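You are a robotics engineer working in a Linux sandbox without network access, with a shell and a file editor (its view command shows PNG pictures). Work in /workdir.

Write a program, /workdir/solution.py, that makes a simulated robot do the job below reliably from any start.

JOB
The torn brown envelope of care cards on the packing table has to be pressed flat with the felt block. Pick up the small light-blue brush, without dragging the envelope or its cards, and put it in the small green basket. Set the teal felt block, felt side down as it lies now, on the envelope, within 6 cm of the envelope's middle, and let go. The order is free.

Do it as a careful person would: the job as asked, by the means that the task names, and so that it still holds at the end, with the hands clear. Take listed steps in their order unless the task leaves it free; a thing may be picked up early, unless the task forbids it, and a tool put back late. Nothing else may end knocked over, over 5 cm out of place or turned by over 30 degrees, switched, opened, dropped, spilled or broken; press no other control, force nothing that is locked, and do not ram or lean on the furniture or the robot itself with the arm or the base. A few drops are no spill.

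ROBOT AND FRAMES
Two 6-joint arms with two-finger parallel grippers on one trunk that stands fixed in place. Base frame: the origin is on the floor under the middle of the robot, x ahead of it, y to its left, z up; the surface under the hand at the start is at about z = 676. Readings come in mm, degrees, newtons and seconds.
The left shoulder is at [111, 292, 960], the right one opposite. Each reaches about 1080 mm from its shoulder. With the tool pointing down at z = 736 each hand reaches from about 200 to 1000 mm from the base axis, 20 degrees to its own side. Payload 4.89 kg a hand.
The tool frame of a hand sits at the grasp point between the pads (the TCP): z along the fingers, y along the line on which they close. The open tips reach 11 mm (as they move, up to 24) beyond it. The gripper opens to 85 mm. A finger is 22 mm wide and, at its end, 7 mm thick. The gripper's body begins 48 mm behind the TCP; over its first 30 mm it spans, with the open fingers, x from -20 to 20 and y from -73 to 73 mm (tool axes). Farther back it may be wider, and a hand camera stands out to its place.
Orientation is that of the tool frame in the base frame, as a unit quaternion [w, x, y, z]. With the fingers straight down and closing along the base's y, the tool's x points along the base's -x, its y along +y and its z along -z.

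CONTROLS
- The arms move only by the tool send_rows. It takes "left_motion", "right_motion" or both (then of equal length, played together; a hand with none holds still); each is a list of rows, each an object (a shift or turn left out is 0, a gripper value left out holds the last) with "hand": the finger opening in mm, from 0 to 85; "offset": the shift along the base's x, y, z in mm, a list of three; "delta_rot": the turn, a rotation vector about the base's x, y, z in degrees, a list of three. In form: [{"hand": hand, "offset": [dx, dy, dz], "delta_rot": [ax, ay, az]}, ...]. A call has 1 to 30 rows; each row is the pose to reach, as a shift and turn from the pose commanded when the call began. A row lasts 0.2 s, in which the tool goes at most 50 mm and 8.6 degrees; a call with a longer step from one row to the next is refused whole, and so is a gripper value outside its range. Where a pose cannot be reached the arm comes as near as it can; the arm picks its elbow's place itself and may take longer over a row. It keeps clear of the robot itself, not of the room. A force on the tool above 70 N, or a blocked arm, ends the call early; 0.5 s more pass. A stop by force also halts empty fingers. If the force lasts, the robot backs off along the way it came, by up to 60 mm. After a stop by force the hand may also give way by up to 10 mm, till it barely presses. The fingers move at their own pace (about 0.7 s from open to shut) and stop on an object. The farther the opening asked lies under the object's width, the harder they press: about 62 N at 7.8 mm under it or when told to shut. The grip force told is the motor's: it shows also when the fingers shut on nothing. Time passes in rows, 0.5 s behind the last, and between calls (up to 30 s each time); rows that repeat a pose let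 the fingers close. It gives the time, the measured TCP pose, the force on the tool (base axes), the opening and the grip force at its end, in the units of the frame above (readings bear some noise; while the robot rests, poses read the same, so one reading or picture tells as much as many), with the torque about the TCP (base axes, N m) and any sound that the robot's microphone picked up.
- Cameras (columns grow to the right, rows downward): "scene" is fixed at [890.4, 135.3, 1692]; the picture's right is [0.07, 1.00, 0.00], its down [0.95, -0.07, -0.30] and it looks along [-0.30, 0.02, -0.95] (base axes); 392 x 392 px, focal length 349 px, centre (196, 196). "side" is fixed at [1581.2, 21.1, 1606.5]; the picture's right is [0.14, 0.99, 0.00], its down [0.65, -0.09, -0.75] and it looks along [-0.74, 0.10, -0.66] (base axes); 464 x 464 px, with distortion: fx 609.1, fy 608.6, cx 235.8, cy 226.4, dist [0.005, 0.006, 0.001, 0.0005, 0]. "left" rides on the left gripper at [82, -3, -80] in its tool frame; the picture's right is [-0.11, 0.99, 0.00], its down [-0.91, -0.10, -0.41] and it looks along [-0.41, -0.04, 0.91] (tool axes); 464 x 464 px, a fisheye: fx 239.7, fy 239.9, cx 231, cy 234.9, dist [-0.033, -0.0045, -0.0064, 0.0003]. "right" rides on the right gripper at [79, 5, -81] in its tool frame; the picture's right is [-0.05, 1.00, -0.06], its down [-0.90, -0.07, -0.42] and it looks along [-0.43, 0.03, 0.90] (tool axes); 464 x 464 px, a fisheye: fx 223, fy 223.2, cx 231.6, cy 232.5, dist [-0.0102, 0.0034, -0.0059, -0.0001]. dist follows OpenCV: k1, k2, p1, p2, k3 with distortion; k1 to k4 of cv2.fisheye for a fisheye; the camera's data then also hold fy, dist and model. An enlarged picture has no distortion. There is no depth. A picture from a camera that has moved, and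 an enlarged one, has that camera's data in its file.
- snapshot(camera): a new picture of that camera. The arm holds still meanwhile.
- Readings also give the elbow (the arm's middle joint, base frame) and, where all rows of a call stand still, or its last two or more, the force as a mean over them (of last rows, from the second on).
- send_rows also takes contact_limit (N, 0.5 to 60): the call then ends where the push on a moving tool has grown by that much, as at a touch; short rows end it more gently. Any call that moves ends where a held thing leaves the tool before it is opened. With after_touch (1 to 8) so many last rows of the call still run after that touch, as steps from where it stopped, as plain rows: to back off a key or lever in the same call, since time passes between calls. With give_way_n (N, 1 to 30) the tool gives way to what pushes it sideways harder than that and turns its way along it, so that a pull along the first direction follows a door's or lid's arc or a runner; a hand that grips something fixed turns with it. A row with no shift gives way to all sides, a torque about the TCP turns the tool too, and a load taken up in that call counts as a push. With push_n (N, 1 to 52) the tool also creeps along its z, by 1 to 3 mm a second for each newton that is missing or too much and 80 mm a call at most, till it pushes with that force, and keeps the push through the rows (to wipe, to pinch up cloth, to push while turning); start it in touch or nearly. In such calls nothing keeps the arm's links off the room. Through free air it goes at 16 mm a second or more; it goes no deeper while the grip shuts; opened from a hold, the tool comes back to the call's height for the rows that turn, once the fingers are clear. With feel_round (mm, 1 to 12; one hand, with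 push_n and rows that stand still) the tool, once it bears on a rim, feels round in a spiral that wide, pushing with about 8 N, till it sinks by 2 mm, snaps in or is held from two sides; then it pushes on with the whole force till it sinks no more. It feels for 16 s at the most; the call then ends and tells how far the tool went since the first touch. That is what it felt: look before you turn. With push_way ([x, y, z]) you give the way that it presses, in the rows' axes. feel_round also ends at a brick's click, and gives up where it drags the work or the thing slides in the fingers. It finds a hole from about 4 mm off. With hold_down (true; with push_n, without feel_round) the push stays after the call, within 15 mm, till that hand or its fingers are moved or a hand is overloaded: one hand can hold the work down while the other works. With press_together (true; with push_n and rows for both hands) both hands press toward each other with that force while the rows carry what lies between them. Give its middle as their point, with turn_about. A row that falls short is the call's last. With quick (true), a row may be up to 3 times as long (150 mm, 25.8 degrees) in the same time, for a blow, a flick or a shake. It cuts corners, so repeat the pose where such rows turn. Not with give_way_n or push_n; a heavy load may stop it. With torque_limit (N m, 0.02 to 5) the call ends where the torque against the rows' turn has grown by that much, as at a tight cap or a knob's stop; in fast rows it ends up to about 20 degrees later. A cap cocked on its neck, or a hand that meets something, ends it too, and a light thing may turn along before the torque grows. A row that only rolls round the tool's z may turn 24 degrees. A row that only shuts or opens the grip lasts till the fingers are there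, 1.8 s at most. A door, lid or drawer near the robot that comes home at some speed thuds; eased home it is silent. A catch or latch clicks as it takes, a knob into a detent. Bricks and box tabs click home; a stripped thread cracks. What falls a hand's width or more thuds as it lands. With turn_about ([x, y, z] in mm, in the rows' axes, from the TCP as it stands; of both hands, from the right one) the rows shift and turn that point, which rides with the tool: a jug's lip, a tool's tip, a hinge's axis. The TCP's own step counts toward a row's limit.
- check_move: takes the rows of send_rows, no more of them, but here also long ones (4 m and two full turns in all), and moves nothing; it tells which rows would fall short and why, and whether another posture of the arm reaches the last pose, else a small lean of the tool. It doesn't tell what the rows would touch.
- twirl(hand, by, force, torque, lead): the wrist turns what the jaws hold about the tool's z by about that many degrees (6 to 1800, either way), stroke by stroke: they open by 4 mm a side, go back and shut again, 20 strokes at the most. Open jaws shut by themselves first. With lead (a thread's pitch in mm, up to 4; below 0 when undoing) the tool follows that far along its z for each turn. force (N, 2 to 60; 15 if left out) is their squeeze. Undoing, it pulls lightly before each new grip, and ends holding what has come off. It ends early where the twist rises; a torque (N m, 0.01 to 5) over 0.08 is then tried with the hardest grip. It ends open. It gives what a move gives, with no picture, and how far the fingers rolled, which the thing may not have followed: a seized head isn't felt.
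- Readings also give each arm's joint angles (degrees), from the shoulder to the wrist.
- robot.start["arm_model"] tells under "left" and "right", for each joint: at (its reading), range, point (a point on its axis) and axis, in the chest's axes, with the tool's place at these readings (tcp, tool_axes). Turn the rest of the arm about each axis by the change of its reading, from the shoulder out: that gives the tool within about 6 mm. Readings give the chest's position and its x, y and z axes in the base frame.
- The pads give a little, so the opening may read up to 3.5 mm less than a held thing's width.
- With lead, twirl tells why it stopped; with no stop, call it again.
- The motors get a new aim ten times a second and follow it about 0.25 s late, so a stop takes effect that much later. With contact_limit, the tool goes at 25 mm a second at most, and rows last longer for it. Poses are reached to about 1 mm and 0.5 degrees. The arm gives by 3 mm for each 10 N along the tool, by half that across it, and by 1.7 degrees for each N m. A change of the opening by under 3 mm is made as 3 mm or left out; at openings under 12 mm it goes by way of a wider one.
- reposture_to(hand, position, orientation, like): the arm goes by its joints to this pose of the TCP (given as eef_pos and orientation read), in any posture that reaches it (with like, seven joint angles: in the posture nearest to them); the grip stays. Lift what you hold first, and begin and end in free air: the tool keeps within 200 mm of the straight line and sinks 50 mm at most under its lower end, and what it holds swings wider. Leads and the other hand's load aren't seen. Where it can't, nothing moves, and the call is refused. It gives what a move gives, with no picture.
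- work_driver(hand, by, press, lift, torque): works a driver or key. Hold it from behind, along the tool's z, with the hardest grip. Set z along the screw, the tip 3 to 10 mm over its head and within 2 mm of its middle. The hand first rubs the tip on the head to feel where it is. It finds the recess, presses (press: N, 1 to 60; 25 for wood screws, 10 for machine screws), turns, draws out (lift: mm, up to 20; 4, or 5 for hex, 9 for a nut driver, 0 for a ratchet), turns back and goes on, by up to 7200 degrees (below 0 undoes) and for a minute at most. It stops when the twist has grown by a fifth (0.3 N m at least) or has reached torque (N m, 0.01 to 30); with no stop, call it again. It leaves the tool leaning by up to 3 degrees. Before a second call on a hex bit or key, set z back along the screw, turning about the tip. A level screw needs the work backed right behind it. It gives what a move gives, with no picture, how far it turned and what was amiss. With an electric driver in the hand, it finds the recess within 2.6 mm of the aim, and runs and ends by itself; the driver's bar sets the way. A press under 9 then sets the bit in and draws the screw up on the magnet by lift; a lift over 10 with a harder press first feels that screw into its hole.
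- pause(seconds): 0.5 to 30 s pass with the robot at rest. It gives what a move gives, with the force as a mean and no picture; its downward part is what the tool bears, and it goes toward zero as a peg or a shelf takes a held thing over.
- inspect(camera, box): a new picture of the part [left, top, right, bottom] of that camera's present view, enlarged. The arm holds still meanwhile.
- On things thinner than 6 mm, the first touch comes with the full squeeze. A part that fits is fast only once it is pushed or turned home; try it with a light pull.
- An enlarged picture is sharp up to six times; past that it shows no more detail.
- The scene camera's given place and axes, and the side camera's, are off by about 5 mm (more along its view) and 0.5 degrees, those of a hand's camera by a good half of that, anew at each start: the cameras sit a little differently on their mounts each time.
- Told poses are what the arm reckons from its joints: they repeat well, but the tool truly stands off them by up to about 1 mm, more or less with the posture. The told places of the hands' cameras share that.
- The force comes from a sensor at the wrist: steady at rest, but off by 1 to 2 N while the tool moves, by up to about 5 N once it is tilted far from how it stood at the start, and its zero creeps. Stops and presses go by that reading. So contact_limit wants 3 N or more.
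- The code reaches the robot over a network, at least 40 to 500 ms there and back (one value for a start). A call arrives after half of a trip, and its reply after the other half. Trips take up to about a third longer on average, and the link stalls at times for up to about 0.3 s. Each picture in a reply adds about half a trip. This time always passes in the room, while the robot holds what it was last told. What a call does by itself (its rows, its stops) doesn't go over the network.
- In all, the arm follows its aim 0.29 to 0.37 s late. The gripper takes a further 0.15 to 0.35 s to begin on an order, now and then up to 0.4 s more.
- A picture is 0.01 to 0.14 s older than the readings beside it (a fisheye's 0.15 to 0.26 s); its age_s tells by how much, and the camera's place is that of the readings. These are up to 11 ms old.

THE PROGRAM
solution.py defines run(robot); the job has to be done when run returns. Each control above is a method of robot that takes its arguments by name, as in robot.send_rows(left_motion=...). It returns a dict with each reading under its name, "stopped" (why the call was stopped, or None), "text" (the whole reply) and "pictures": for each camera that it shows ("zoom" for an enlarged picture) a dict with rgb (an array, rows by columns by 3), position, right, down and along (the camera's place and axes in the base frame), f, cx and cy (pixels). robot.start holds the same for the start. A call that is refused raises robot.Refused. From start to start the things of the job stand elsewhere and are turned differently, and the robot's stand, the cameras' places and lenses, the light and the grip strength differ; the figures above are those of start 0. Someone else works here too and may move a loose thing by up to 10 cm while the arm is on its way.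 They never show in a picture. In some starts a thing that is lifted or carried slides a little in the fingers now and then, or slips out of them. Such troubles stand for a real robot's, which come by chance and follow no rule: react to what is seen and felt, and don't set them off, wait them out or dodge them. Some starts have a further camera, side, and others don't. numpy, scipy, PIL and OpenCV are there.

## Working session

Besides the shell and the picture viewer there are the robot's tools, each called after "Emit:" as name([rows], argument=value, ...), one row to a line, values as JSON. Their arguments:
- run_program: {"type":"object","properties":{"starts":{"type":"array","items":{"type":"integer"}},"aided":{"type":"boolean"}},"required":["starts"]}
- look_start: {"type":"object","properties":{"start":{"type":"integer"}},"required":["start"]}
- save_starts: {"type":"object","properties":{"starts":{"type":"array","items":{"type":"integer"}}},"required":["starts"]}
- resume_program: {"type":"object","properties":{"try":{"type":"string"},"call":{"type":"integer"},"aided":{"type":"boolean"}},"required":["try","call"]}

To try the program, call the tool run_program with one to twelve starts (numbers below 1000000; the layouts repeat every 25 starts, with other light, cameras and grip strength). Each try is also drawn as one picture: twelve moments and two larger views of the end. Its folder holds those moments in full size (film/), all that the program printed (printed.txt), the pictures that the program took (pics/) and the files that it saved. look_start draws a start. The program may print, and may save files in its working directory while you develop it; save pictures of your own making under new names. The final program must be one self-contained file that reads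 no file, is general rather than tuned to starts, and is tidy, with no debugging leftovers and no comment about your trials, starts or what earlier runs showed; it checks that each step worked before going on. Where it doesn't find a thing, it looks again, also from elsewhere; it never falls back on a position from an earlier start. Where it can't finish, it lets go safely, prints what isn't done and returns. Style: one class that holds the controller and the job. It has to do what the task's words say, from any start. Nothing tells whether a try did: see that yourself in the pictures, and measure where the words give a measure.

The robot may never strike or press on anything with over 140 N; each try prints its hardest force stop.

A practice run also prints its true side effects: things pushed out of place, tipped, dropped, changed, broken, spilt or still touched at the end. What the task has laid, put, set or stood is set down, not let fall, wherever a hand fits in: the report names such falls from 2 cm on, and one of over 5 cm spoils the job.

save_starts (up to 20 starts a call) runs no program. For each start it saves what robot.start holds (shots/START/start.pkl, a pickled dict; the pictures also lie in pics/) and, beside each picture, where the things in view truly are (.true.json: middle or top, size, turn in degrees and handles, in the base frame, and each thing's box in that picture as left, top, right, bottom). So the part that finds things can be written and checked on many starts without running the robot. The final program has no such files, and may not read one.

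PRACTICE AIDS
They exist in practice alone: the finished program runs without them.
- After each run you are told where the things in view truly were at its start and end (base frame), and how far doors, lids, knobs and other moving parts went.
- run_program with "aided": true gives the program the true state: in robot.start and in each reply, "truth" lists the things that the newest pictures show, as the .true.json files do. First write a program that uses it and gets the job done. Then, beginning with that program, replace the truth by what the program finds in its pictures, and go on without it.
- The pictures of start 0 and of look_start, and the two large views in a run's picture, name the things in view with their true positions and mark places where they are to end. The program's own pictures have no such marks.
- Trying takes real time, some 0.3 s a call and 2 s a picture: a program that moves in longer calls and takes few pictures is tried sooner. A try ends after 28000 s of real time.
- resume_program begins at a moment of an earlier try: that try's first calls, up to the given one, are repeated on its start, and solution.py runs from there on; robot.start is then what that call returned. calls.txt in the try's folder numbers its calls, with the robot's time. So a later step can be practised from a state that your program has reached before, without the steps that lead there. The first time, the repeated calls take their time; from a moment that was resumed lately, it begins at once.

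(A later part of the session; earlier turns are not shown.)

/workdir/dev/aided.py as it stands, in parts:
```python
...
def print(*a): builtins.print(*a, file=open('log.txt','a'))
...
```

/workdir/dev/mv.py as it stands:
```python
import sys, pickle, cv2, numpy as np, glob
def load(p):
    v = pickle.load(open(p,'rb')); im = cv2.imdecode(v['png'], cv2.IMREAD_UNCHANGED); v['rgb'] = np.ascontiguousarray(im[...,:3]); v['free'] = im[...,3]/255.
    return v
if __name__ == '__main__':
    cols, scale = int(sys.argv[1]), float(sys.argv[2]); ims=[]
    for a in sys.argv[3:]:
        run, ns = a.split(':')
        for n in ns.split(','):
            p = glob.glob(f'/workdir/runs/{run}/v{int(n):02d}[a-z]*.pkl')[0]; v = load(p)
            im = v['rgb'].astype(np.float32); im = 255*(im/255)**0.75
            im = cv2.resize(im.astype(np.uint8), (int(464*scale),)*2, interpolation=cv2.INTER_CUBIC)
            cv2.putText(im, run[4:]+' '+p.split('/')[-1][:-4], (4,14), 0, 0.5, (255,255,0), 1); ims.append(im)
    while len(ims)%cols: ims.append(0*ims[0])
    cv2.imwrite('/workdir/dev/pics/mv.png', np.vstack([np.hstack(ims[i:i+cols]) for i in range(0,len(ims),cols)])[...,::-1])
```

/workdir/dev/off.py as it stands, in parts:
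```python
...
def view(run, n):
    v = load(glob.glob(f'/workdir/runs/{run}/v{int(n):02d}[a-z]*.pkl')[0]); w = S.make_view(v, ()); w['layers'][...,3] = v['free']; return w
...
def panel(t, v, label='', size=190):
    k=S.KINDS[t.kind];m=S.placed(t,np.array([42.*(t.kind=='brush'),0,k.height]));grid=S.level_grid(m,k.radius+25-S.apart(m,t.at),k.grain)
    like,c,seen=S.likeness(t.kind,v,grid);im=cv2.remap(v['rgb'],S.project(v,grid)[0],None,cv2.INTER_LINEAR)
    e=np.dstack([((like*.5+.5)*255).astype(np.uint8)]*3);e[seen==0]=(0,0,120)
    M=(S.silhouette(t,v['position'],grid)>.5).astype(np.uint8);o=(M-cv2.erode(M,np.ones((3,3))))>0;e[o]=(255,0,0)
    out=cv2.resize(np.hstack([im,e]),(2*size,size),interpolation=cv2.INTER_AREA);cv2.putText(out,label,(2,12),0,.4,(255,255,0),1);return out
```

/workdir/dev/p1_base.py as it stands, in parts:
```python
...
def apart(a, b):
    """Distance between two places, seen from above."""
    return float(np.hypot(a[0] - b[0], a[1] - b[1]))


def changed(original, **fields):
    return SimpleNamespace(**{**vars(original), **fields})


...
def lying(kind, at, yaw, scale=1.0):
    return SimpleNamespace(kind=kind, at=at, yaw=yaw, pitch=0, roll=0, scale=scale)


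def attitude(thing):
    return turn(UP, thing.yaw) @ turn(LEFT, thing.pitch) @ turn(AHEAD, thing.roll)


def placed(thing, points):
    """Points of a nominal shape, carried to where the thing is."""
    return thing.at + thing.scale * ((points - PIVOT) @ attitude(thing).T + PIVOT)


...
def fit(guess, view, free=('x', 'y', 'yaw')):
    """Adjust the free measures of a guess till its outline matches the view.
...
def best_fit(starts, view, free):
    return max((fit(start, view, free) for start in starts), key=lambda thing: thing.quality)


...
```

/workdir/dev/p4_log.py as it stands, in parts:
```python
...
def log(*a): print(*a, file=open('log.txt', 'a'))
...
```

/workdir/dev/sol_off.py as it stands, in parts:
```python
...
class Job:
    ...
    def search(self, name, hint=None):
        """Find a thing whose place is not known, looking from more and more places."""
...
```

Emit:
run_program(starts=[300,301,302,303,304,305,306,307,308,309,310,311])

```text
start 300: the program ran to its end; ended at 117 s after 49 calls; force stops 0; side effects: none; picture: runs/016_start300/film.png
truly, at the start (base frame, mm): small blue brush middle [940.0, 124.0, 694.0], turned 21.0 degrees; small green basket top [594.0, -55.0, 680.0], turned 92.0 degrees; teal felt block middle [494.0, 358.0, 692.0], turned -68.0 degrees; torn brown envelope middle [890.0, 172.0, 678.0]; small green basket middle [594.0, -55.0, 703.0], turned 92.0 degrees; bare quilted pillow middle [712.0, 546.0, 722.0]
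truly, at the end (base frame, mm): small blue brush middle [599.0, -45.0, 698.0], turned 57.0 degrees; small green basket top [594.0, -55.0, 680.0], turned 92.0 degrees; teal felt block middle [895.0, 178.0, 695.0], turned -85.0 degrees; torn brown envelope middle [890.0, 172.0, 677.0]; lint roller middle [428.0, -507.0, 698.0], turned 32.0 degrees; clear tape roll middle [644.0, -490.0, 698.0], turned 60.0 degrees
truly, parts that move: tape roller turns from 0 (shut) to 360 (open) degrees: -0 at the start, -0 to -0 on the way, -0 at the end; tape drum turns from 0 (shut) to 360 (open) degrees: -0 at the start, -0 to -0 on the way, -0 at the end
Done: the brush in the basket.
Done: the felt block on the envelope.

start 301: the program ran to its end; ended at 114 s after 48 calls; force stops 0; side effects: none; picture: runs/016_start301/film.png
truly, at the start (base frame, mm): small blue brush middle [956.0, 74.0, 714.0], turned 18.0 degrees; small green basket top [592.0, -90.0, 701.0], turned 89.0 degrees; teal felt block middle [478.0, 375.0, 713.0], turned -80.0 degrees; torn brown envelope middle [907.0, 126.0, 698.0]; small green basket middle [592.0, -90.0, 725.0], turned 89.0 degrees; bare quilted pillow middle [744.0, 519.0, 744.0]
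truly, at the end (base frame, mm): small blue brush middle [601.0, -104.0, 718.0], turned -60.0 degrees; small green basket top [592.0, -90.0, 701.0], turned 89.0 degrees; teal felt block middle [913.0, 130.0, 716.0], turned -75.0 degrees; torn brown envelope middle [907.0, 126.0, 698.0]; lint roller middle [373.0, -524.0, 723.0], turned 47.0 degrees
truly, parts that move: tape roller turns from 0 (shut) to 360 (open) degrees: -0 at the start, -0 to -0 on the way, -0 at the end; tape drum turns from 0 (shut) to 360 (open) degrees: -0 at the start, -0 to -0 on the way, -0 at the end
Done: the brush in the basket.
Done: the felt block on the envelope.

start 302: the program ran to its end; ended at 153 s after 60 calls; force stops 0; side effects: none; picture: runs/016_start302/film.png
truly, at the start (base frame, mm): small blue brush middle [954.0, 106.0, 714.0], turned 23.0 degrees; small green basket top [603.0, -85.0, 701.0], turned 93.0 degrees; teal felt block middle [450.0, 72.0, 713.0], turned 0.0 degrees; torn brown envelope middle [902.0, 154.0, 698.0]; bare quilted pillow middle [710.0, 533.0, 744.0]; small green basket middle [603.0, -85.0, 724.0], turned 93.0 degrees; lint roller middle [467.0, -481.0, 722.0], turned 72.0 degrees; care card middle [917.0, 167.0, 699.0], its own corners [[996.0, 130.0, 698.0], [979.0, 229.0, 698.0], [839.0, 204.0, 698.0], [856.0, 106.0, 697.0]], 100% lying open; care card middle [923.0, 169.0, 698.0], its own corners [[1001.0, 130.0, 698.0], [986.0, 229.0, 697.0], [845.0, 208.0, 697.0], [860.0, 109.0, 697.0]], 100% lying open; care card middle [925.0, 171.0, 698.0], its own corners [[1001.0, 129.0, 696.0], [991.0, 229.0, 696.0], [849.0, 214.0, 696.0], [860.0, 114.0, 696.0]], 100% lying open
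truly, at the end (base frame, mm): small blue brush middle [609.0, -93.0, 718.0], turned -49.0 degrees; small green basket top [603.0, -85.0, 701.0], turned 93.0 degrees; teal felt block middle [910.0, 160.0, 716.0], turned 19.0 degrees; torn brown envelope middle [901.0, 154.0, 697.0]; lint roller middle [467.0, -481.0, 722.0], turned 72.0 degrees
truly, parts that move: tape roller turns from 0 (shut) to 360 (open) degrees: -0 at the start, -0 to -0 on the way, -0 at the end; tape drum turns from 0 (shut) to 360 (open) degrees: -0 at the start, -0 to -0 on the way, -0 at the end
Done: the brush in the basket.
Done: the felt block on the envelope.

start 303: the program ran to its end; ended at 122 s after 47 calls; force stops 0; side effects: none; picture: runs/016_start303/film.png
truly, at the start (base frame, mm): small blue brush middle [1049.0, 39.0, 695.0], turned 17.0 degrees; small green basket top [694.0, -112.0, 684.0], turned 87.0 degrees; teal felt block middle [594.0, 102.0, 696.0], turned 93.0 degrees; torn brown envelope middle [1003.0, 90.0, 681.0]; bare quilted pillow middle [854.0, 474.0, 725.0]; small green basket middle [694.0, -112.0, 706.0], turned 87.0 degrees; lint roller middle [473.0, -562.0, 704.0], turned 70.0 degrees; clear tape roll middle [681.0, -594.0, 700.0], turned 85.0 degrees
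truly, at the end (base frame, mm): small blue brush middle [702.0, -128.0, 699.0], turned -61.0 degrees; small green basket top [694.0, -113.0, 684.0], turned 88.0 degrees; teal felt block middle [1006.0, 95.0, 699.0], turned 149.0 degrees; torn brown envelope middle [1003.0, 90.0, 681.0]; lint roller middle [473.0, -562.0, 704.0], turned 70.0 degrees
truly, parts that move: tape roller turns from 0 (shut) to 360 (open) degrees: -0 at the start, -0 to -0 on the way, -0 at the end; tape drum turns from 0 (shut) to 360 (open) degrees: -0 at the start, -0 to -0 on the way, -0 at the end
Done: the brush in the basket.
Done: the felt block on the envelope.

start 304: the program ran to its end; ended at 108 s after 48 calls; force stops 0; side effects: none; picture: runs/016_start304/film.png
truly, at the start (base frame, mm): small blue brush middle [996.0, 84.0, 784.0], turned 22.0 degrees; small green basket top [612.0, -122.0, 770.0], turned 93.0 degrees; teal felt block middle [484.0, 208.0, 782.0], turned -111.0 degrees; torn brown envelope middle [940.0, 137.0, 767.0]; small green basket middle [612.0, -122.0, 796.0], turned 93.0 degrees
truly, at the end (base frame, mm): small blue brush middle [619.0, -123.0, 788.0], turned -55.0 degrees; small green basket top [612.0, -122.0, 770.0], turned 93.0 degrees; teal felt block middle [941.0, 142.0, 787.0], turned -40.0 degrees; torn brown envelope middle [940.0, 137.0, 766.0]; lint roller middle [398.0, -574.0, 792.0], turned 95.0 degrees
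truly, parts that move: tape roller turns from 0 (shut) to 360 (open) degrees: 0 at the start, 0 to 0 on the way, 0 at the end; tape drum turns from 0 (shut) to 360 (open) degrees: 0 at the start, 0 to 0 on the way, 0 at the end
Done: the brush in the basket.
Done: the felt block on the envelope.

start 305: the program ran to its end; ended at 111 s after 47 calls; force stops 0; side effects: none; picture: runs/016_start305/film.png
truly, at the start (base frame, mm): small blue brush middle [968.0, -70.0, 719.0], turned 19.0 degrees; small green basket top [602.0, -237.0, 705.0], turned 89.0 degrees; teal felt block middle [755.0, 73.0, 719.0], turned -44.0 degrees; torn brown envelope middle [919.0, -18.0, 702.0]; small green basket middle [602.0, -237.0, 729.0], turned 89.0 degrees; bare quilted pillow middle [754.0, 378.0, 748.0]
truly, at the end (base frame, mm): small blue brush middle [603.0, -239.0, 723.0], turned 73.0 degrees; small green basket top [602.0, -237.0, 705.0], turned 89.0 degrees; teal felt block middle [919.0, -23.0, 722.0], turned -148.0 degrees; torn brown envelope middle [919.0, -18.0, 702.0]; small green basket middle [602.0, -237.0, 729.0], turned 89.0 degrees; bare quilted pillow middle [754.0, 378.0, 748.0]
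truly, parts that move: tape roller turns from 0 (shut) to 360 (open) degrees: 0 at the start, 0 to 0 on the way, 0 at the end; tape drum turns from 0 (shut) to 360 (open) degrees: 0 at the start, 0 to 0 on the way, 0 at the end
Done: the brush in the basket.
Done: the felt block on the envelope.

start 306: the program ran to its end; ended at 105 s after 48 calls; force stops 0; side effects: none; picture: runs/016_start306/film.png
truly, at the start (base frame, mm): small blue brush middle [921.0, 74.0, 772.0], turned 23.0 degrees; small green basket top [544.0, -131.0, 758.0], turned 93.0 degrees; teal felt block middle [584.0, 200.0, 772.0], turned 111.0 degrees; torn brown envelope middle [864.0, 125.0, 755.0]; bare quilted pillow middle [659.0, 533.0, 804.0]; small green basket middle [544.0, -131.0, 782.0], turned 93.0 degrees
truly, at the end (base frame, mm): small blue brush middle [547.0, -132.0, 776.0], turned -57.0 degrees; small green basket top [544.0, -131.0, 758.0], turned 93.0 degrees; teal felt block middle [874.0, 126.0, 776.0], turned 108.0 degrees; torn brown envelope middle [864.0, 125.0, 754.0]; small green basket middle [544.0, -131.0, 782.0], turned 93.0 degrees; bare quilted pillow middle [659.0, 533.0, 804.0]
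truly, parts that move: tape roller turns from 0 (shut) to 360 (open) degrees: 0 at the start, 0 to 0 on the way, 0 at the end; tape drum turns from 0 (shut) to 360 (open) degrees: 0 at the start, 0 to 0 on the way, 0 at the end
Done: the brush in the basket.
Done: the felt block on the envelope.

start 307: the program ran to its end; ended at 115 s after 47 calls; force stops 0; side effects: none; picture: runs/016_start307/film.png
truly, at the start (base frame, mm): small blue brush middle [972.0, -28.0, 757.0], turned 14.0 degrees; small green basket top [569.0, -172.0, 743.0], turned 84.0 degrees; teal felt block middle [701.0, 14.0, 757.0], turned 92.0 degrees; torn brown envelope middle [925.0, 31.0, 740.0]; small green basket middle [569.0, -172.0, 769.0], turned 84.0 degrees; bare quilted pillow middle [785.0, 467.0, 790.0]; lint roller middle [322.0, -575.0, 766.0], turned 73.0 degrees
truly, at the end (base frame, mm): small blue brush middle [571.0, -168.0, 761.0], turned 68.0 degrees; small green basket top [569.0, -172.0, 743.0], turned 84.0 degrees; teal felt block middle [930.0, 26.0, 760.0], turned 56.0 degrees; torn brown envelope middle [925.0, 32.0, 740.0]; small green basket middle [569.0, -172.0, 769.0], turned 84.0 degrees; lint roller middle [322.0, -575.0, 766.0], turned 73.0 degrees
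truly, parts that move: tape drum turns from 0 (shut) to 360 (open) degrees: 0 at the start, 0 to 0 on the way, 0 at the end; tape roller turns from 0 (shut) to 360 (open) degrees: 0 at the start, 0 to 0 on the way, 0 at the end
Done: the brush in the basket.
Done: the felt block on the envelope.

start 308: the program ran to its end; ended at 116 s after 47 calls; force stops 0; side effects: none; picture: runs/016_start308/film.png
truly, at the start (base frame, mm): small blue brush middle [873.0, 6.0, 715.0], turned 16.0 degrees; small green basket top [507.0, -144.0, 702.0], turned 87.0 degrees; teal felt block middle [437.0, 255.0, 714.0], turned 35.0 degrees; torn brown envelope middle [828.0, 59.0, 700.0]; bare quilted pillow middle [681.0, 454.0, 745.0]; small green basket middle [507.0, -144.0, 726.0], turned 87.0 degrees
truly, at the end (base frame, mm): small blue brush middle [515.0, -136.0, 719.0], turned 56.0 degrees; small green basket top [507.0, -144.0, 702.0], turned 87.0 degrees; teal felt block middle [837.0, 54.0, 717.0], turned 13.0 degrees; torn brown envelope middle [828.0, 59.0, 699.0]; bare quilted pillow middle [681.0, 454.0, 745.0]; small green basket middle [507.0, -144.0, 726.0], turned 87.0 degrees; lint roller middle [346.0, -561.0, 723.0], turned 106.0 degrees
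truly, parts that move: tape roller turns from 0 (shut) to 360 (open) degrees: -0 at the start, -0 to -0 on the way, -0 at the end; tape drum turns from 0 (shut) to 360 (open) degrees: -0 at the start, -0 to -0 on the way, -0 at the end
Done: the brush in the basket.
Done: the felt block on the envelope.

start 309: the program ran to its end; ended at 101 s after 47 calls; force stops 0; side effects: none; picture: runs/016_start309/film.png
truly, at the start (base frame, mm): small blue brush middle [957.0, -8.0, 791.0], turned 21.0 degrees; small green basket top [565.0, -207.0, 775.0], turned 91.0 degrees; teal felt block middle [644.0, 33.0, 788.0], turned -83.0 degrees; torn brown envelope middle [901.0, 46.0, 772.0]; small green basket middle [565.0, -207.0, 801.0], turned 91.0 degrees; bare quilted pillow middle [703.0, 471.0, 824.0]
truly, at the end (base frame, mm): small blue brush middle [556.0, -186.0, 789.0], turned 49.0 degrees; small green basket top [565.0, -207.0, 775.0], turned 91.0 degrees; teal felt block middle [907.0, 41.0, 792.0], turned -133.0 degrees; torn brown envelope middle [901.0, 46.0, 772.0]; small green basket middle [565.0, -207.0, 801.0], turned 91.0 degrees; bare quilted pillow middle [703.0, 471.0, 824.0]
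truly, parts that move: tape roller turns from 0 (shut) to 360 (open) degrees: -0 at the start, -0 to -0 on the way, -0 at the end; tape drum turns from 0 (shut) to 360 (open) degrees: -0 at the start, -0 to -0 on the way, -0 at the end
Done: the brush in the basket.
Done: the felt block on the envelope.

start 310: the program ran to its end; ended at 113 s after 48 calls; force stops 0; side effects: none; picture: runs/016_start310/film.png
truly, at the start (base frame, mm): small blue brush middle [945.0, 7.0, 701.0], turned 23.0 degrees; small green basket top [596.0, -184.0, 687.0], turned 93.0 degrees; teal felt block middle [449.0, 233.0, 700.0], turned 93.0 degrees; torn brown envelope middle [893.0, 54.0, 685.0]; bare quilted pillow middle [701.0, 433.0, 730.0]; small green basket middle [596.0, -184.0, 710.0], turned 93.0 degrees
truly, at the end (base frame, mm): small blue brush middle [599.0, -194.0, 705.0], turned -56.0 degrees; small green basket top [596.0, -184.0, 687.0], turned 93.0 degrees; teal felt block middle [896.0, 58.0, 703.0], turned 4.0 degrees; torn brown envelope middle [893.0, 54.0, 684.0]; bare quilted pillow middle [701.0, 433.0, 730.0]; small green basket middle [596.0, -184.0, 710.0], turned 93.0 degrees; lint roller middle [467.0, -606.0, 708.0], turned 84.0 degrees
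truly, parts that move: tape roller turns from 0 (shut) to 360 (open) degrees: -0 at the start, -0 to -0 on the way, -0 at the end; tape drum turns from 0 (shut) to 360 (open) degrees: -0 at the start, -0 to -0 on the way, -0 at the end
Done: the brush in the basket.
Done: the felt block on the envelope.

start 311: the program ran to its end; ended at 109 s after 47 calls; force stops 0; side effects: none; picture: runs/016_start311/film.png
truly, at the start (base frame, mm): small blue brush middle [896.0, 33.0, 765.0], turned 20.0 degrees; small green basket top [509.0, -155.0, 752.0], turned 90.0 degrees; teal felt block middle [464.0, 4.0, 766.0], turned -143.0 degrees; torn brown envelope middle [843.0, 87.0, 749.0]; small green basket middle [509.0, -155.0, 776.0], turned 90.0 degrees; bare quilted pillow middle [655.0, 506.0, 799.0]
truly, at the end (base frame, mm): small blue brush middle [515.0, -164.0, 769.0], turned -59.0 degrees; small green basket top [509.0, -155.0, 752.0], turned 90.0 degrees; teal felt block middle [851.0, 87.0, 769.0], turned -119.0 degrees; torn brown envelope middle [843.0, 87.0, 748.0]; small green basket middle [509.0, -155.0, 776.0], turned 90.0 degrees; bare quilted pillow middle [655.0, 506.0, 799.0]
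truly, parts that move: tape roller turns from 0 (shut) to 360 (open) degrees: 0 at the start, 0 to 0 on the way, 0 at the end; tape drum turns from 0 (shut) to 360 (open) degrees: 0 at the start, 0 to 0 on the way, 0 at the end
Done: the brush in the basket.
Done: the felt block on the envelope.
```

```bash
cd /workdir/dev; python3 sm.py 016
```

```text
300  cal0.59 [l c13 z20 L0 T-90] low1.4 [l c4 z5 L0 T180] low8.4 qb 0.76
301  cal0.46 [l c22 z18 L15 T90] low1.6 [l c16 z6 L5 T0] low0.4 qb 0.71
302  cal0.59 [l c19 z20 L10 T90] low1.9 [l c1 z6 L0 T0] SLIP [l c0 z6 L0 T0] low8.0 qb 0.64
303  cal0.63 [l c65 z17 L35 T135] low0.2 [l c32 z6 L25 T0] low3.7 qb 0.7
304  cal0.76 [l c33 z20 L20 T120] low1.0 [l c14 z6 L10 T0] low6.4 qb 0.72
305  cal0.67 [r c30 z20 L10 T-150] low1.6 [r c22 z6 L15 T-180] low0.9 qb 0.64
306  cal0.81 [l c15 z21 L5 T105] low1.3 [l c0 z6 L0 T0] low4.1 qb 0.69
307  cal0.6 [r c35 z20 L20 T-135] low1.9 [r c28 z7 L25 T-180] low0.8 qb 0.66
308  cal0.83 [r c6 z19 L0 T-90] low1.5 [r c11 z6 L5 T0] low0.5 qb 0.75
309  cal0.82 [r c35 z22 L15 T-150] SLIP LOWFAIL35.2 br-100 [r c27 z7 L20 T-180] low2.7 br-100 qb 0.74
310  cal0.55 [l c27 z20 L15 T105] low1.8 [l c14 z6 L5 T0] low0.5 qb 0.67
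311  cal0.81 [l c12 z19 L5 T90] low1.7 [l c9 z6 L0 T0] low0.6 qb 0.69
```

Emit:
run_program(starts=[312,313,314,315,316,317,318,319,320,321,322,323])

```text
start 312: the program ran to its end; ended at 109 s after 47 calls; force stops 0; side effects: none; picture: runs/017_start312/film.png
truly, at the start (base frame, mm): small blue brush middle [926.0, 235.0, 788.0], turned 26.0 degrees; small green basket top [556.0, 0.0, 773.0], turned 97.0 degrees; teal felt block middle [683.0, 369.0, 788.0], turned 81.0 degrees; torn brown envelope middle [866.0, 283.0, 770.0]; bare quilted pillow middle [629.0, 686.0, 821.0]; small green basket middle [556.0, 0.0, 798.0], turned 97.0 degrees
truly, at the end (base frame, mm): small blue brush middle [563.0, -6.0, 793.0], turned -54.0 degrees; small green basket top [556.0, 0.0, 773.0], turned 97.0 degrees; teal felt block middle [874.0, 289.0, 791.0], turned 68.0 degrees; torn brown envelope middle [866.0, 283.0, 769.0]; lint roller middle [457.0, -525.0, 793.0], turned 144.0 degrees
truly, parts that move: tape roller turns from 0 (shut) to 360 (open) degrees: 0 at the start, 0 to 0 on the way, 0 at the end; tape drum turns from 0 (shut) to 360 (open) degrees: 0 at the start, 0 to 0 on the way, 0 at the end
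Done: the brush in the basket.
Done: the felt block on the envelope.

start 313: the program ran to its end; ended at 176 s after 88 calls; force stops 0; side effects: none; picture: runs/017_start313/film.png
truly, at the start (base frame, mm): small blue brush middle [926.0, -96.0, 779.0], turned 13.0 degrees; small green basket top [518.0, -237.0, 765.0], turned 83.0 degrees; teal felt block middle [386.0, 204.0, 779.0], turned -172.0 degrees; torn brown envelope middle [879.0, -35.0, 762.0]; small green basket middle [518.0, -237.0, 790.0], turned 83.0 degrees; bare quilted pillow middle [743.0, 405.0, 812.0]
truly, at the end (base frame, mm): small blue brush middle [527.0, -233.0, 784.0], turned 42.0 degrees; small green basket top [519.0, -236.0, 765.0], turned 83.0 degrees; teal felt block middle [879.0, -44.0, 783.0], turned 175.0 degrees; torn brown envelope middle [879.0, -35.0, 762.0]; small green basket middle [519.0, -236.0, 790.0], turned 83.0 degrees; bare quilted pillow middle [743.0, 405.0, 812.0]
truly, parts that move: tape roller turns from 0 (shut) to 360 (open) degrees: 0 at the start, 0 to 0 on the way, 0 at the end; tape drum turns from 0 (shut) to 360 (open) degrees: 0 at the start, 0 to 0 on the way, 0 at the end
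Done: the brush in the basket.
Done: the felt block on the envelope.

start 314: the program ran to its end; ended at 116 s after 51 calls; force stops 0; side effects: none; picture: runs/017_start314/film.png
truly, at the start (base frame, mm): small blue brush middle [947.0, 106.0, 785.0], turned 21.0 degrees; small green basket top [555.0, -90.0, 771.0], turned 91.0 degrees; teal felt block middle [376.0, 206.0, 785.0], turned -116.0 degrees; torn brown envelope middle [892.0, 161.0, 768.0]; small green basket middle [555.0, -90.0, 796.0], turned 91.0 degrees; bare quilted pillow middle [696.0, 585.0, 819.0]
truly, at the end (base frame, mm): small blue brush middle [560.0, -97.0, 789.0], turned -58.0 degrees; small green basket top [556.0, -90.0, 771.0], turned 91.0 degrees; teal felt block middle [904.0, 167.0, 787.0], turned -102.0 degrees; torn brown envelope middle [892.0, 161.0, 767.0]
truly, parts that move: tape roller turns from 0 (shut) to 360 (open) degrees: 0 at the start, 0 to 0 on the way, 0 at the end; tape drum turns from 0 (shut) to 360 (open) degrees: 0 at the start, 0 to 0 on the way, 0 at the end
Done: the brush in the basket.
Done: the felt block on the envelope.

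start 315: the program ran to its end; ended at 140 s after 60 calls; force stops 0; side effects: none; picture: runs/017_start315/film.png
truly, at the start (base frame, mm): small blue brush middle [1031.0, -50.0, 776.0], turned 17.0 degrees; small green basket top [631.0, -221.0, 763.0], turned 88.0 degrees; teal felt block middle [536.0, 120.0, 777.0], turned 174.0 degrees; torn brown envelope middle [980.0, 7.0, 759.0]; small green basket middle [631.0, -221.0, 788.0], turned 88.0 degrees
truly, at the end (base frame, mm): small blue brush middle [630.0, -214.0, 780.0], turned 75.0 degrees; small green basket top [631.0, -221.0, 763.0], turned 88.0 degrees; teal felt block middle [985.0, 3.0, 781.0], turned 44.0 degrees; torn brown envelope middle [980.0, 7.0, 759.0]; small green basket middle [631.0, -221.0, 788.0], turned 88.0 degrees
truly, parts that move: tape roller turns from 0 (shut) to 360 (open) degrees: 0 at the start, 0 to 0 on the way, 0 at the end; tape drum turns from 0 (shut) to 360 (open) degrees: 0 at the start, 0 to 0 on the way, 0 at the end
Done: the brush in the basket.
Done: the felt block on the envelope.

start 316: the program ran to its end; ended at 109 s after 47 calls; force stops 0; side effects: none; picture: runs/017_start316/film.png
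truly, at the start (base frame, mm): small blue brush middle [935.0, -110.0, 759.0], turned 17.0 degrees; small green basket top [542.0, -273.0, 745.0], turned 87.0 degrees; teal felt block middle [617.0, -75.0, 757.0], turned -143.0 degrees; torn brown envelope middle [885.0, -53.0, 742.0]; small green basket middle [542.0, -273.0, 769.0], turned 87.0 degrees; bare quilted pillow middle [725.0, 372.0, 792.0]
truly, at the end (base frame, mm): small blue brush middle [548.0, -265.0, 763.0], turned 55.0 degrees; small green basket top [542.0, -273.0, 745.0], turned 87.0 degrees; teal felt block middle [898.0, -56.0, 761.0], turned -151.0 degrees; torn brown envelope middle [885.0, -53.0, 742.0]; small green basket middle [542.0, -273.0, 769.0], turned 87.0 degrees; bare quilted pillow middle [725.0, 372.0, 792.0]
truly, parts that move: tape roller turns from 0 (shut) to 360 (open) degrees: -0 at the start, -0 to -0 on the way, -0 at the end; tape drum turns from 0 (shut) to 360 (open) degrees: -0 at the start, -0 to -0 on the way, -0 at the end
Done: the brush in the basket.
Done: the felt block on the envelope.

start 317: the program ran to its end; ended at 113 s after 48 calls; force stops 0; side effects: none; picture: runs/017_start317/film.png
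truly, at the start (base frame, mm): small blue brush middle [944.0, -151.0, 793.0], turned 14.0 degrees; small green basket top [529.0, -302.0, 780.0], turned 84.0 degrees; teal felt block middle [671.0, 1.0, 793.0], turned -93.0 degrees; torn brown envelope middle [895.0, -90.0, 777.0]; small green basket middle [529.0, -302.0, 805.0], turned 84.0 degrees; bare quilted pillow middle [748.0, 357.0, 828.0]
truly, at the end (base frame, mm): small blue brush middle [535.0, -296.0, 798.0], turned 51.0 degrees; small green basket top [529.0, -302.0, 780.0], turned 84.0 degrees; teal felt block middle [901.0, -97.0, 796.0], turned -107.0 degrees; torn brown envelope middle [894.0, -90.0, 776.0]; small green basket middle [529.0, -302.0, 805.0], turned 84.0 degrees; bare quilted pillow middle [748.0, 357.0, 828.0]
truly, parts that move: tape roller turns from 0 (shut) to 360 (open) degrees: 0 at the start, 0 to 0 on the way, 0 at the end; tape drum turns from 0 (shut) to 360 (open) degrees: 0 at the start, 0 to 0 on the way, 0 at the end
Done: the brush in the basket.
Done: the felt block on the envelope.

start 318: the program ran to its end; ended at 117 s after 51 calls; force stops 0; side effects: none; picture: runs/017_start318/film.png
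truly, at the start (base frame, mm): small blue brush middle [950.0, -121.0, 782.0], turned 14.0 degrees; small green basket top [538.0, -271.0, 768.0], turned 84.0 degrees; teal felt block middle [459.0, -32.0, 780.0], turned -131.0 degrees; torn brown envelope middle [901.0, -60.0, 765.0]; small green basket middle [538.0, -271.0, 794.0], turned 84.0 degrees; bare quilted pillow middle [755.0, 385.0, 816.0]
truly, at the end (base frame, mm): small blue brush middle [540.0, -272.0, 786.0], turned 69.0 degrees; small green basket top [538.0, -271.0, 768.0], turned 84.0 degrees; teal felt block middle [906.0, -68.0, 783.0], turned -137.0 degrees; torn brown envelope middle [893.0, -63.0, 765.0]; small green basket middle [538.0, -271.0, 794.0], turned 84.0 degrees; bare quilted pillow middle [755.0, 385.0, 816.0]
truly, parts that move: tape roller turns from 0 (shut) to 360 (open) degrees: 0 at the start, 0 to 0 on the way, 0 at the end; tape drum turns from 0 (shut) to 360 (open) degrees: 0 at the start, 0 to 0 on the way, 0 at the end
Done: the brush in the basket.
Done: the felt block on the envelope.

start 319: the program ran to its end; ended at 122 s after 49 calls; force stops 0; side effects: none; picture: runs/017_start319/film.png
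truly, at the start (base frame, mm): small blue brush middle [879.0, 122.0, 711.0], turned 24.0 degrees; small green basket top [531.0, -77.0, 699.0], turned 94.0 degrees; teal felt block middle [286.0, 272.0, 711.0], turned 46.0 degrees; torn brown envelope middle [825.0, 170.0, 697.0]; small green basket middle [531.0, -77.0, 722.0], turned 94.0 degrees; bare quilted pillow middle [624.0, 546.0, 743.0]; care card middle [841.0, 184.0, 698.0], its own corners [[921.0, 148.0, 697.0], [901.0, 247.0, 697.0], [761.0, 219.0, 697.0], [780.0, 120.0, 696.0]], 100% lying open; care card middle [846.0, 185.0, 698.0], its own corners [[926.0, 148.0, 697.0], [908.0, 247.0, 696.0], [767.0, 223.0, 696.0], [784.0, 124.0, 696.0]], 100% lying open; care card middle [849.0, 188.0, 697.0], its own corners [[926.0, 147.0, 695.0], [913.0, 247.0, 695.0], [771.0, 229.0, 695.0], [784.0, 129.0, 695.0]], 100% lying open
truly, at the end (base frame, mm): small blue brush middle [541.0, -84.0, 715.0], turned -56.0 degrees; small green basket top [531.0, -77.0, 699.0], turned 94.0 degrees; teal felt block middle [831.0, 172.0, 714.0], turned 65.0 degrees; torn brown envelope middle [825.0, 170.0, 696.0]; lint roller middle [357.0, -502.0, 719.0], turned 61.0 degrees; bare quilted pillow middle [624.0, 546.0, 743.0]; clear tape roll middle [624.0, -517.0, 717.0], turned 114.0 degrees
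truly, parts that move: tape roller turns from 0 (shut) to 360 (open) degrees: -0 at the start, -0 to -0 on the way, 0 at the end; tape drum turns from 0 (shut) to 360 (open) degrees: -0 at the start, -0 to -0 on the way, 0 at the end
Done: the brush in the basket.
Done: the felt block on the envelope.

start 320: the program ran to its end; ended at 129 s after 60 calls; force stops 0; side effects: none; picture: runs/017_start320/film.png
truly, at the start (base frame, mm): small blue brush middle [901.0, 19.0, 698.0], turned 20.0 degrees; small green basket top [551.0, -154.0, 687.0], turned 91.0 degrees; teal felt block middle [335.0, 92.0, 699.0], turned 133.0 degrees; torn brown envelope middle [852.0, 68.0, 684.0]; small green basket middle [551.0, -154.0, 710.0], turned 91.0 degrees; bare quilted pillow middle [679.0, 447.0, 729.0]
truly, at the end (base frame, mm): small blue brush middle [549.0, -166.0, 702.0], turned -70.0 degrees; small green basket top [551.0, -155.0, 687.0], turned 91.0 degrees; teal felt block middle [858.0, 75.0, 703.0], turned 153.0 degrees; torn brown envelope middle [852.0, 68.0, 683.0]; bare quilted pillow middle [679.0, 447.0, 729.0]; small green basket middle [551.0, -155.0, 710.0], turned 91.0 degrees; lint roller middle [400.0, -565.0, 705.0], turned 81.0 degrees
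truly, parts that move: tape roller turns from 0 (shut) to 360 (open) degrees: 0 at the start, 0 to 0 on the way, 0 at the end; tape drum turns from 0 (shut) to 360 (open) degrees: 0 at the start, 0 to 0 on the way, 0 at the end
Done: the brush in the basket.
Done: the felt block on the envelope.

start 321: the program ran to its end; ended at 155 s after 62 calls; force stops 0; side effects: none; picture: runs/017_start321/film.png
truly, at the start (base frame, mm): small blue brush middle [962.0, 53.0, 789.0], turned 16.0 degrees; small green basket top [549.0, -117.0, 775.0], turned 87.0 degrees; teal felt block middle [359.0, 187.0, 790.0], turned -56.0 degrees; torn brown envelope middle [910.0, 113.0, 772.0]; small green basket middle [549.0, -117.0, 801.0], turned 87.0 degrees; bare quilted pillow middle [742.0, 559.0, 825.0]
truly, at the end (base frame, mm): small blue brush middle [553.0, -120.0, 794.0], turned -58.0 degrees; small green basket top [549.0, -117.0, 775.0], turned 87.0 degrees; teal felt block middle [911.0, 116.0, 793.0], turned -167.0 degrees; torn brown envelope middle [908.0, 113.0, 772.0]; small green basket middle [549.0, -117.0, 801.0], turned 87.0 degrees
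truly, parts that move: tape roller turns from 0 (shut) to 360 (open) degrees: 0 at the start, 0 to 0 on the way, 0 at the end; tape drum turns from 0 (shut) to 360 (open) degrees: 0 at the start, 0 to 0 on the way, 0 at the end
Done: the brush in the basket.
Done: the felt block on the envelope.

start 322: the program ran to its end; ended at 112 s after 46 calls; force stops 0; side effects: none; picture: runs/017_start322/film.png
truly, at the start (base frame, mm): 
truly, at the end (base frame, mm): small blue brush middle [623.0, -247.0, 688.0], turned 73.0 degrees; small green basket top [621.0, -246.0, 673.0], turned 88.0 degrees; teal felt block middle [932.0, -49.0, 689.0], turned 60.0 degrees; torn brown envelope middle [926.0, -44.0, 670.0]; small green basket middle [621.0, -246.0, 696.0], turned 88.0 degrees
truly, parts that move: tape roller turns from 0 (shut) to 360 (open) degrees: -0 at the start, -0 to -0 on the way, -0 at the end; tape drum turns from 0 (shut) to 360 (open) degrees: -0 at the start, -0 to -0 on the way, -0 at the end
Done: the brush in the basket.
Done: the felt block on the envelope.

start 323: the program ran to its end; ended at 118 s after 46 calls; force stops 0; side effects: none; picture: runs/017_start323/film.png
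truly, at the start (base frame, mm): small blue brush middle [934.0, -33.0, 682.0], turned 20.0 degrees; small green basket top [589.0, -206.0, 670.0], turned 91.0 degrees; teal felt block middle [423.0, -86.0, 681.0], turned -12.0 degrees; torn brown envelope middle [886.0, 15.0, 667.0]; small green basket middle [589.0, -206.0, 692.0], turned 91.0 degrees; clear tape roll middle [624.0, -670.0, 686.0], turned 112.0 degrees; bare quilted pillow middle [713.0, 388.0, 712.0]; empty tape core middle [738.0, -706.0, 687.0], turned 91.0 degrees; lint roller middle [404.0, -586.0, 688.0], turned 63.0 degrees; quilted pillow middle [1033.0, -384.0, 714.0]; clear pillow bag middle [1062.0, -403.0, 712.0]
truly, at the end (base frame, mm): small blue brush middle [589.0, -199.0, 686.0], turned 75.0 degrees; small green basket top [589.0, -206.0, 670.0], turned 91.0 degrees; teal felt block middle [894.0, 10.0, 685.0], turned 3.0 degrees; torn brown envelope middle [886.0, 15.0, 667.0]; small green basket middle [589.0, -206.0, 692.0], turned 91.0 degrees; bare quilted pillow middle [713.0, 388.0, 712.0]; lint roller middle [404.0, -586.0, 688.0], turned 63.0 degrees
truly, parts that move: tape roller turns from 0 (shut) to 360 (open) degrees: 0 at the start, 0 to 0 on the way, 0 at the end; tape drum turns from 0 (shut) to 360 (open) degrees: 0 at the start, 0 to 0 on the way, 0 at the end
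Done: the brush in the basket.
Done: the felt block on the envelope.
```

```bash
cd /workdir/dev; python3 sm.py 017
```

```text
312  cal0.7 [l c7 z22 L0 T-90] low0.7 [l c1 z7 L0 T-180] low1.0 qb 0.65
313  cal0.72 [r c11 z21 L0 T-90] low1.6 [r c9 z6 L5 T0] SLIP [r c9 z6 L5 T0] SLIP [r c9 z6 L5 T0] SLIP [r c9 z6 L5 T0] low0.9 qb 0.76
314  cal0.6 [l c21 z20 L10 T105] low1.6 [l c14 z6 L0 T0] low6.0 LOOK_OVER qb 0.64
315  cal0.75 [r c52 z19 L30 T-150] low1.7 [r c44 z6 L35 T-180] SLIP [r c43 z6 L35 T-180] low0.7 qb 0.7
316  cal0.86 [r c11 z20 L0 T-90] low1.8 [r c9 z6 L5 T0] low1.0 qb 0.65
317  cal0.49 [r c13 z20 L0 T-90] low1.2 [r c11 z7 L10 T180] low6.6 qb 0.63
318  cal0.5 [r c20 z20 L5 T-135] low-0.4 [r c13 z6 L10 T-180] low15.9 qb 0.63
319  cal0.63 [l c7 z18 L0 T-90] low1.8 NOREACH [l c63 z6 L40 T0] low1.0 qb 0.75
320  cal0.55 [l c12 z17 L5 T90] low0.3 [l c7 z6 L0 T-180] SLIP [l c1 z6 L0 T-180] low1.5 qb 0.53
321  cal0.77 [l c28 z20 L15 T120] low1.1 [l c19 z7 L10 T180] SLIP [l c13 z7 L10 T180] low14.2 qb 0.72
322  cal0.82 [r c28 z16 L10 T-150] low1.6 [r c20 z5 L15 T-180] low0.2 qb 0.74
323  cal0.56 [r c25 z18 L10 T-135] low1.5 [r c17 z6 L10 T180] low0.6 qb 0.72
```

```bash
cd /workdir/dev; grep -n 'find envelope' ../runs/017_start318/log.txt | cut -c1-140; awk '/take block/{n++} n>=1' ../runs/017_start318/log.txt | cut -c1-160 | sed -n 9,32p; echo; awk '/take block/{n++} n>=1' ../runs/017_start313/log.txt | grep -B2 'left the tool' | cut -c1-170; grep NOREACH ../runs/017_start319/log.txt | cut -c150-500; ls ../runs/017_start318/v*
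```

```text
3:  find envelope ['01scene', '02right', '03left', '04side'] far envelope [914.3, -52.7, 768.0] yaw -4 roll 0 sc 1.07 q 0.72 sh 1.00
26:  find envelope ['09right'] near envelope [915.4, -64.2, 763.3] yaw -4 roll 0 sc 1.02 q 0.67 sh 0.99
30:  find envelope ['10right'] near envelope [915.8, -64.3, 763.3] yaw -4 roll 0 sc 1.03 q 0.67 sh 0.98
69:  find envelope ['16right'] near envelope [917.7, -62.2, 763.3] yaw -2 roll 0 sc 1.03 q 0.59 sh 0.70
79:  find envelope ['17right'] near envelope [908.3, -63.7, 763.3] yaw 0 roll 0 sc 1.03 q 0.73 sh 0.95
83:  find envelope ['18scene'] near envelope [905.6, -55.4, 763.3] yaw 0 roll 0 sc 1.05 q 0.76 sh 1.00
  find block ['15right'] near block [460.1, -30.1, 763.3] yaw 48 roll 0 sc 0.99 q 0.92 sh 0.98
    85.9 right 3 [458.7, -32.3, 793.0] w 41.2 46.8
    88.1 right 7 [457.8, -32.9, 832.1] w 41.2 45.6
< take True
> put block
    92.3 right 17 [905.1, -69.3, 833.3] w 41.2 46.9
  held 16right pitch -0 -> -0 dyaw 0
  find envelope ['16right'] near envelope [917.7, -62.2, 763.3] yaw -2 roll 0 sc 1.03 q 0.59 sh 0.70
    94.2 right 4 [907.4, -67.9, 834.0] w 41.2 45.9
    95.5 right 20 [907.3, -67.8, 828.5] w 41.2 46.7 stopped in row 4 (right hand): touch
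    96.9 right 23 [907.4, -68.5, 827.8] w 41.2 47.0 stopped in row 4 (right hand): touch
    101.3 right 18 [908.2, -66.1, 810.4] w 41.2 46.5
  lowered True high by 15.9
< put True
    104.3 right 3 [907.7, -66.4, 810.9] w 55.2 0.0
    107.7 right 13 [904.1, -70.6, 906.9] w 55.2 0.1
    109.8 right 3 [904.1, -70.5, 906.9] w 85.2 0.0
  find envelope ['17right'] near envelope [908.3, -63.7, 763.3] yaw 0 roll 0 sc 1.03 q 0.73 sh 0.95
  find block ['17right'] near block [906.9, -67.1, 764.8] yaw 42 roll 0 sc 1.05 q 0.86 sh 1.00
> review
    115.7 right 22 [479.8, -330.0, 1163.4] w 85.2 0.2
  find envelope ['18scene'] near envelope [905.6, -55.4, 763.3] yaw 0 roll 0 sc 1.05 q 0.76 sh 1.00
  find block ['18scene'] near block [904.2, -59.0, 764.8] yaw 43 roll 0 sc 1.07 q 0.94 sh 1.00
  find basket ['20scene'] near basket [536.4, -265.6, 763.3] yaw 85 roll 0 sc 1.10 q 0.89 sh 1.00

< take True
> put block
    83.5 right 23 [601.9, -0.4, 829.3] w 30.5 0.0 stopped in row 12 (right hand): the held thing left the tool; the commanded pose is now the measured one
--
< take True
> put block
    108.5 right 13 [754.4, 12.8, 830.7] w 30.5 0.1 stopped in row 8 (right hand): the held thing left the tool; the commanded pose is now the measured one
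--
< take True
> put block
    132.2 right 10 [769.3, 7.8, 829.9] w 32.9 0.1 stopped in row 5 (right hand): the held thing left the tool; the commanded pose is now the measured one
ort: row 11, 12, 13, 14, 15, 16 (row 11: the arm would meet the other arm; short by 16.0 mm and 0.0 degrees; another posture of the arm reaches the last pose)
../runs/017_start318/v01scene.pkl
../runs/017_start318/v02right.pkl
../runs/017_start318/v03left.pkl
../runs/017_start318/v04side.pkl
../runs/017_start318/v05scene.pkl
../runs/017_start318/v06side.pkl
../runs/017_start318/v07right.pkl
../runs/017_start318/v08right.pkl
../runs/017_start318/v09right.pkl
../runs/017_start318/v10right.pkl
../runs/017_start318/v11right.pkl
../runs/017_start318/v12right.pkl
../runs/017_start318/v13right.pkl
../runs/017_start318/v14right.pkl
../runs/017_start318/v15right.pkl
../runs/017_start318/v16right.pkl
../runs/017_start318/v17right.pkl
../runs/017_start318/v18scene.pkl
../runs/017_start318/v19side.pkl
../runs/017_start318/v20scene.pkl
../runs/017_start318/v21side.pkl
```

```bash
cd /workdir/dev; awk '/take block/{n++} n>=2' ../runs/017_start321/log.txt | cut -c1-140 | sed -n 9,24p; python3 mv.py 3 0.9 017_start318:15,16,17
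```

```text
  find block ['17left'] near block [482.2, 162.8, 770.3] yaw 92 roll 0 sc 1.14 q 0.91 sh 0.96
    118.8 left 3 [481.7, 160.3, 800.7] w 43.9 58.7
    121.5 left 8 [481.8, 160.2, 841.6] w 43.9 58.9
< take True
> put block
    125.8 left 16 [914.3, 113.8, 844.7] w 43.9 61.3
  held 18left pitch 0 -> 0 dyaw 0
  find envelope ['18left'] near envelope [923.1, 111.2, 770.3] yaw -2 roll 0 sc 1.09 q 0.67 sh 0.61
    128.3 left 4 [911.5, 115.0, 844.1] w 43.9 61.3
    130.9 left 20 [911.4, 114.0, 818.6] w 43.9 61.7 stopped in row 9 (left hand): touch
    132.7 left 14 [911.1, 115.1, 818.4] w 43.9 61.6 stopped in row 4 (left hand): touch
    135.5 left 9 [911.2, 114.5, 816.4] w 43.9 61.9
  lowered True high by 14.2
< put True
    139.0 left 3 [911.2, 114.6, 817.3] w 58.4 0.0
    142.6 left 13 [907.7, 113.8, 914.9] w 58.4 0.1
```

View /workdir/dev/pics/mv.png

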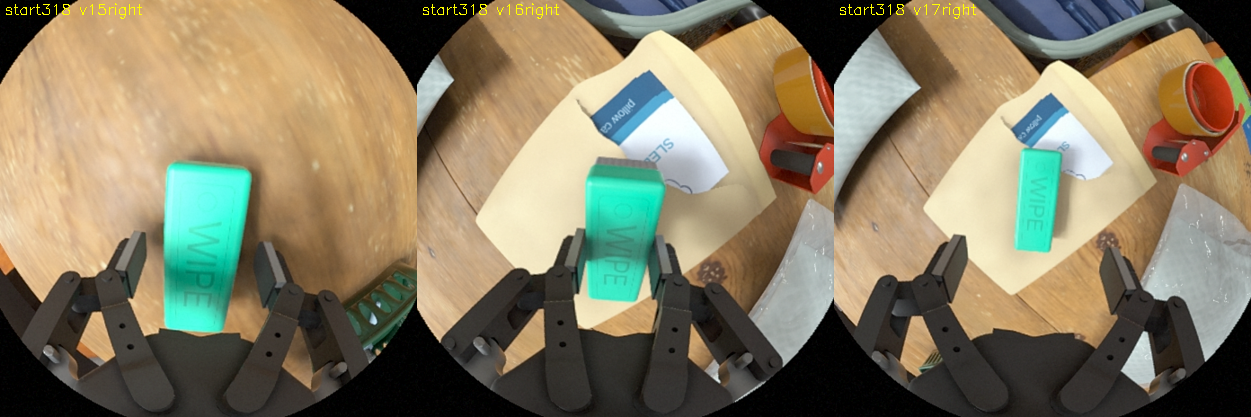

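```bash
cd /workdir/dev; cat > t5.py <<'E'
from off import *
from multiprocessing import Pool
from scipy.spatial.transform import Rotation
jobs=[]
for d in sorted(glob.glob('/workdir/runs/01[67]_start*')+glob.glob('/workdir/runs/00[89]_start*')):
    L=open(d+'/log.txt').read(); i=L.rindex('> put block')
    m=list(re.finditer(r"find block \['(\d+)\w+'\] near \w+ \[(.*?)\] yaw (\S+) roll (\S+) sc (\S+)",L[:i]))[-1]
    h=re.findall(r"held (\d+)",L[i:]); lo=re.search(r'high by (\S+)',L[i:])
    if h and lo: jobs.append((d.split('/')[-1],m[1],S.lying('block',np.array(eval(m[2])),float(m[3]),float(m[5])),h[-1],float(lo[1])))
def f(a):
    cv2.setNumThreads(1); r,g,t,h,lo=a; v0,v=view(r,g),view(r,h)
    A,B=(np.array([x[k] for k in ('right','down','along')]).T for x in (v0,v)); spin=B@A.T
    yaw,pitch,roll=Rotation.from_matrix(spin@S.attitude(t)).as_euler('ZYX',degrees=True)
    held=S.changed(t,at=v['position']+spin@(S.placed(t,S.PIVOT)-v0['position'])-t.scale*S.PIVOT,yaw=yaw,pitch=pitch,roll=roll)
    base=S.fit(held,v,('yaw',))
    s=S.best_fit([S.changed(held,pitch=held.pitch+p,at=held.at-abs(p)*0.4*S.UP) for p in (0,18,-18)],v,('x','y','z','pitch'))
    low=held.at[2]-S.placed(s,np.array([[52,0,0],[-52,0,0]]))[:,2].min()
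    return lo,f"{r[9:]} high {lo} | q {base.quality:.2f}->{s.quality:.2f} p {s.pitch:.0f} dz {s.at[2]-held.at[2]:.0f} dxy {S.apart(s.at,held.at):.0f} low {low:.0f}"
with Pool() as p: print(*[x[1] for x in sorted(p.map(f,jobs))],sep='\n')
E
python3 t5.py
```

```text
322 high 0.2 | q 0.91->0.95 p -3 dz -1 dxy 1 low 3
100 high 0.3 | q 0.92->0.94 p -2 dz 1 dxy 0 low 1
124 high 0.3 | q 0.80->0.84 p 2 dz 0 dxy 1 low 2
301 high 0.4 | q 0.92->0.97 p 2 dz 1 dxy 1 low 1
308 high 0.5 | q 0.86->0.93 p 2 dz -0 dxy 0 low 2
310 high 0.5 | q 0.87->0.94 p 1 dz 1 dxy 2 low -1
123 high 0.6 | q 0.77->0.95 p -1 dz -2 dxy 4 low 3
311 high 0.6 | q 0.85->0.89 p 0 dz 3 dxy 2 low -3
323 high 0.6 | q 0.83->0.95 p -2 dz -0 dxy 2 low 2
101 high 0.7 | q 0.64->0.92 p 3 dz 0 dxy 6 low 2
102 high 0.7 | q 0.88->0.97 p 2 dz -1 dxy 2 low 2
122 high 0.7 | q 0.89->0.93 p -3 dz -1 dxy 1 low 3
315 high 0.7 | q 0.87->0.89 p -7 dz 0 dxy 1 low 6
103 high 0.8 | q 0.90->0.94 p 4 dz -1 dxy 1 low 4
307 high 0.8 | q 0.83->0.87 p -8 dz 0 dxy 1 low 7
112 high 0.9 | q 0.79->0.90 p 2 dz -2 dxy 3 low 4
305 high 0.9 | q 0.92->0.93 p -1 dz -0 dxy 1 low 1
313 high 0.9 | q 0.92->0.96 p 1 dz 0 dxy 0 low 1
104 high 1.0 | q 0.62->0.67 p 3 dz 0 dxy 1 low 3
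312 high 1.0 | q 0.87->0.88 p -0 dz 1 dxy 1 low -1
316 high 1.0 | q 0.92->0.95 p 0 dz 1 dxy 1 low -1
319 high 1.0 | q 0.93->0.95 p 6 dz 1 dxy 1 low 4
320 high 1.5 | q 0.90->0.94 p -0 dz 1 dxy 1 low -1
309 high 2.7 | q 0.83->0.92 p -4 dz -2 dxy 1 low 5
303 high 3.7 | q 0.84->0.91 p 5 dz -2 dxy 0 low 6
306 high 4.1 | q 0.63->0.85 p -1 dz 0 dxy 6 low 1
110 high 4.2 | q 0.71->0.95 p -0 dz -1 dxy 5 low 1
18 high 4.9 | q 0.89->0.92 p -3 dz 1 dxy 1 low 2
111 high 5.2 | q 0.78->0.96 p 2 dz -4 dxy 2 low 5
20 high 5.3 | q 0.78->0.97 p -1 dz -2 dxy 2 low 3
15 high 5.4 | q 0.83->0.90 p -6 dz 1 dxy 2 low 4
109 high 6.0 | q 0.58->0.85 p 3 dz -8 dxy 1 low 11
314 high 6.0 | q 0.74->0.96 p 3 dz -3 dxy 1 low 6
16 high 6.4 | q 0.87->0.93 p -3 dz -2 dxy 1 low 4
304 high 6.4 | q 0.72->0.87 p 5 dz -4 dxy 1 low 8
317 high 6.6 | q 0.71->0.93 p -5 dz -4 dxy 2 low 9
302 high 8.0 | q 0.62->0.96 p 2 dz -6 dxy 2 low 8
7 high 8.2 | q 0.77->0.86 p -6 dz -4 dxy 1 low 10
300 high 8.4 | q 0.66->0.95 p -2 dz -6 dxy 1 low 8
21 high 8.8 | q 0.74->0.92 p -6 dz -3 dxy 1 low 9
19 high 10.0 | q 0.78->0.95 p 10 dz -11 dxy 3 low 20
17 high 12.8 | q 0.45->0.93 p -6 dz -13 dxy 6 low 19
321 high 14.2 | q 0.48->0.88 p -8 dz -12 dxy 3 low 20
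318 high 15.9 | q 0.36->0.91 p -19 dz -17 dxy 0 low 33
```

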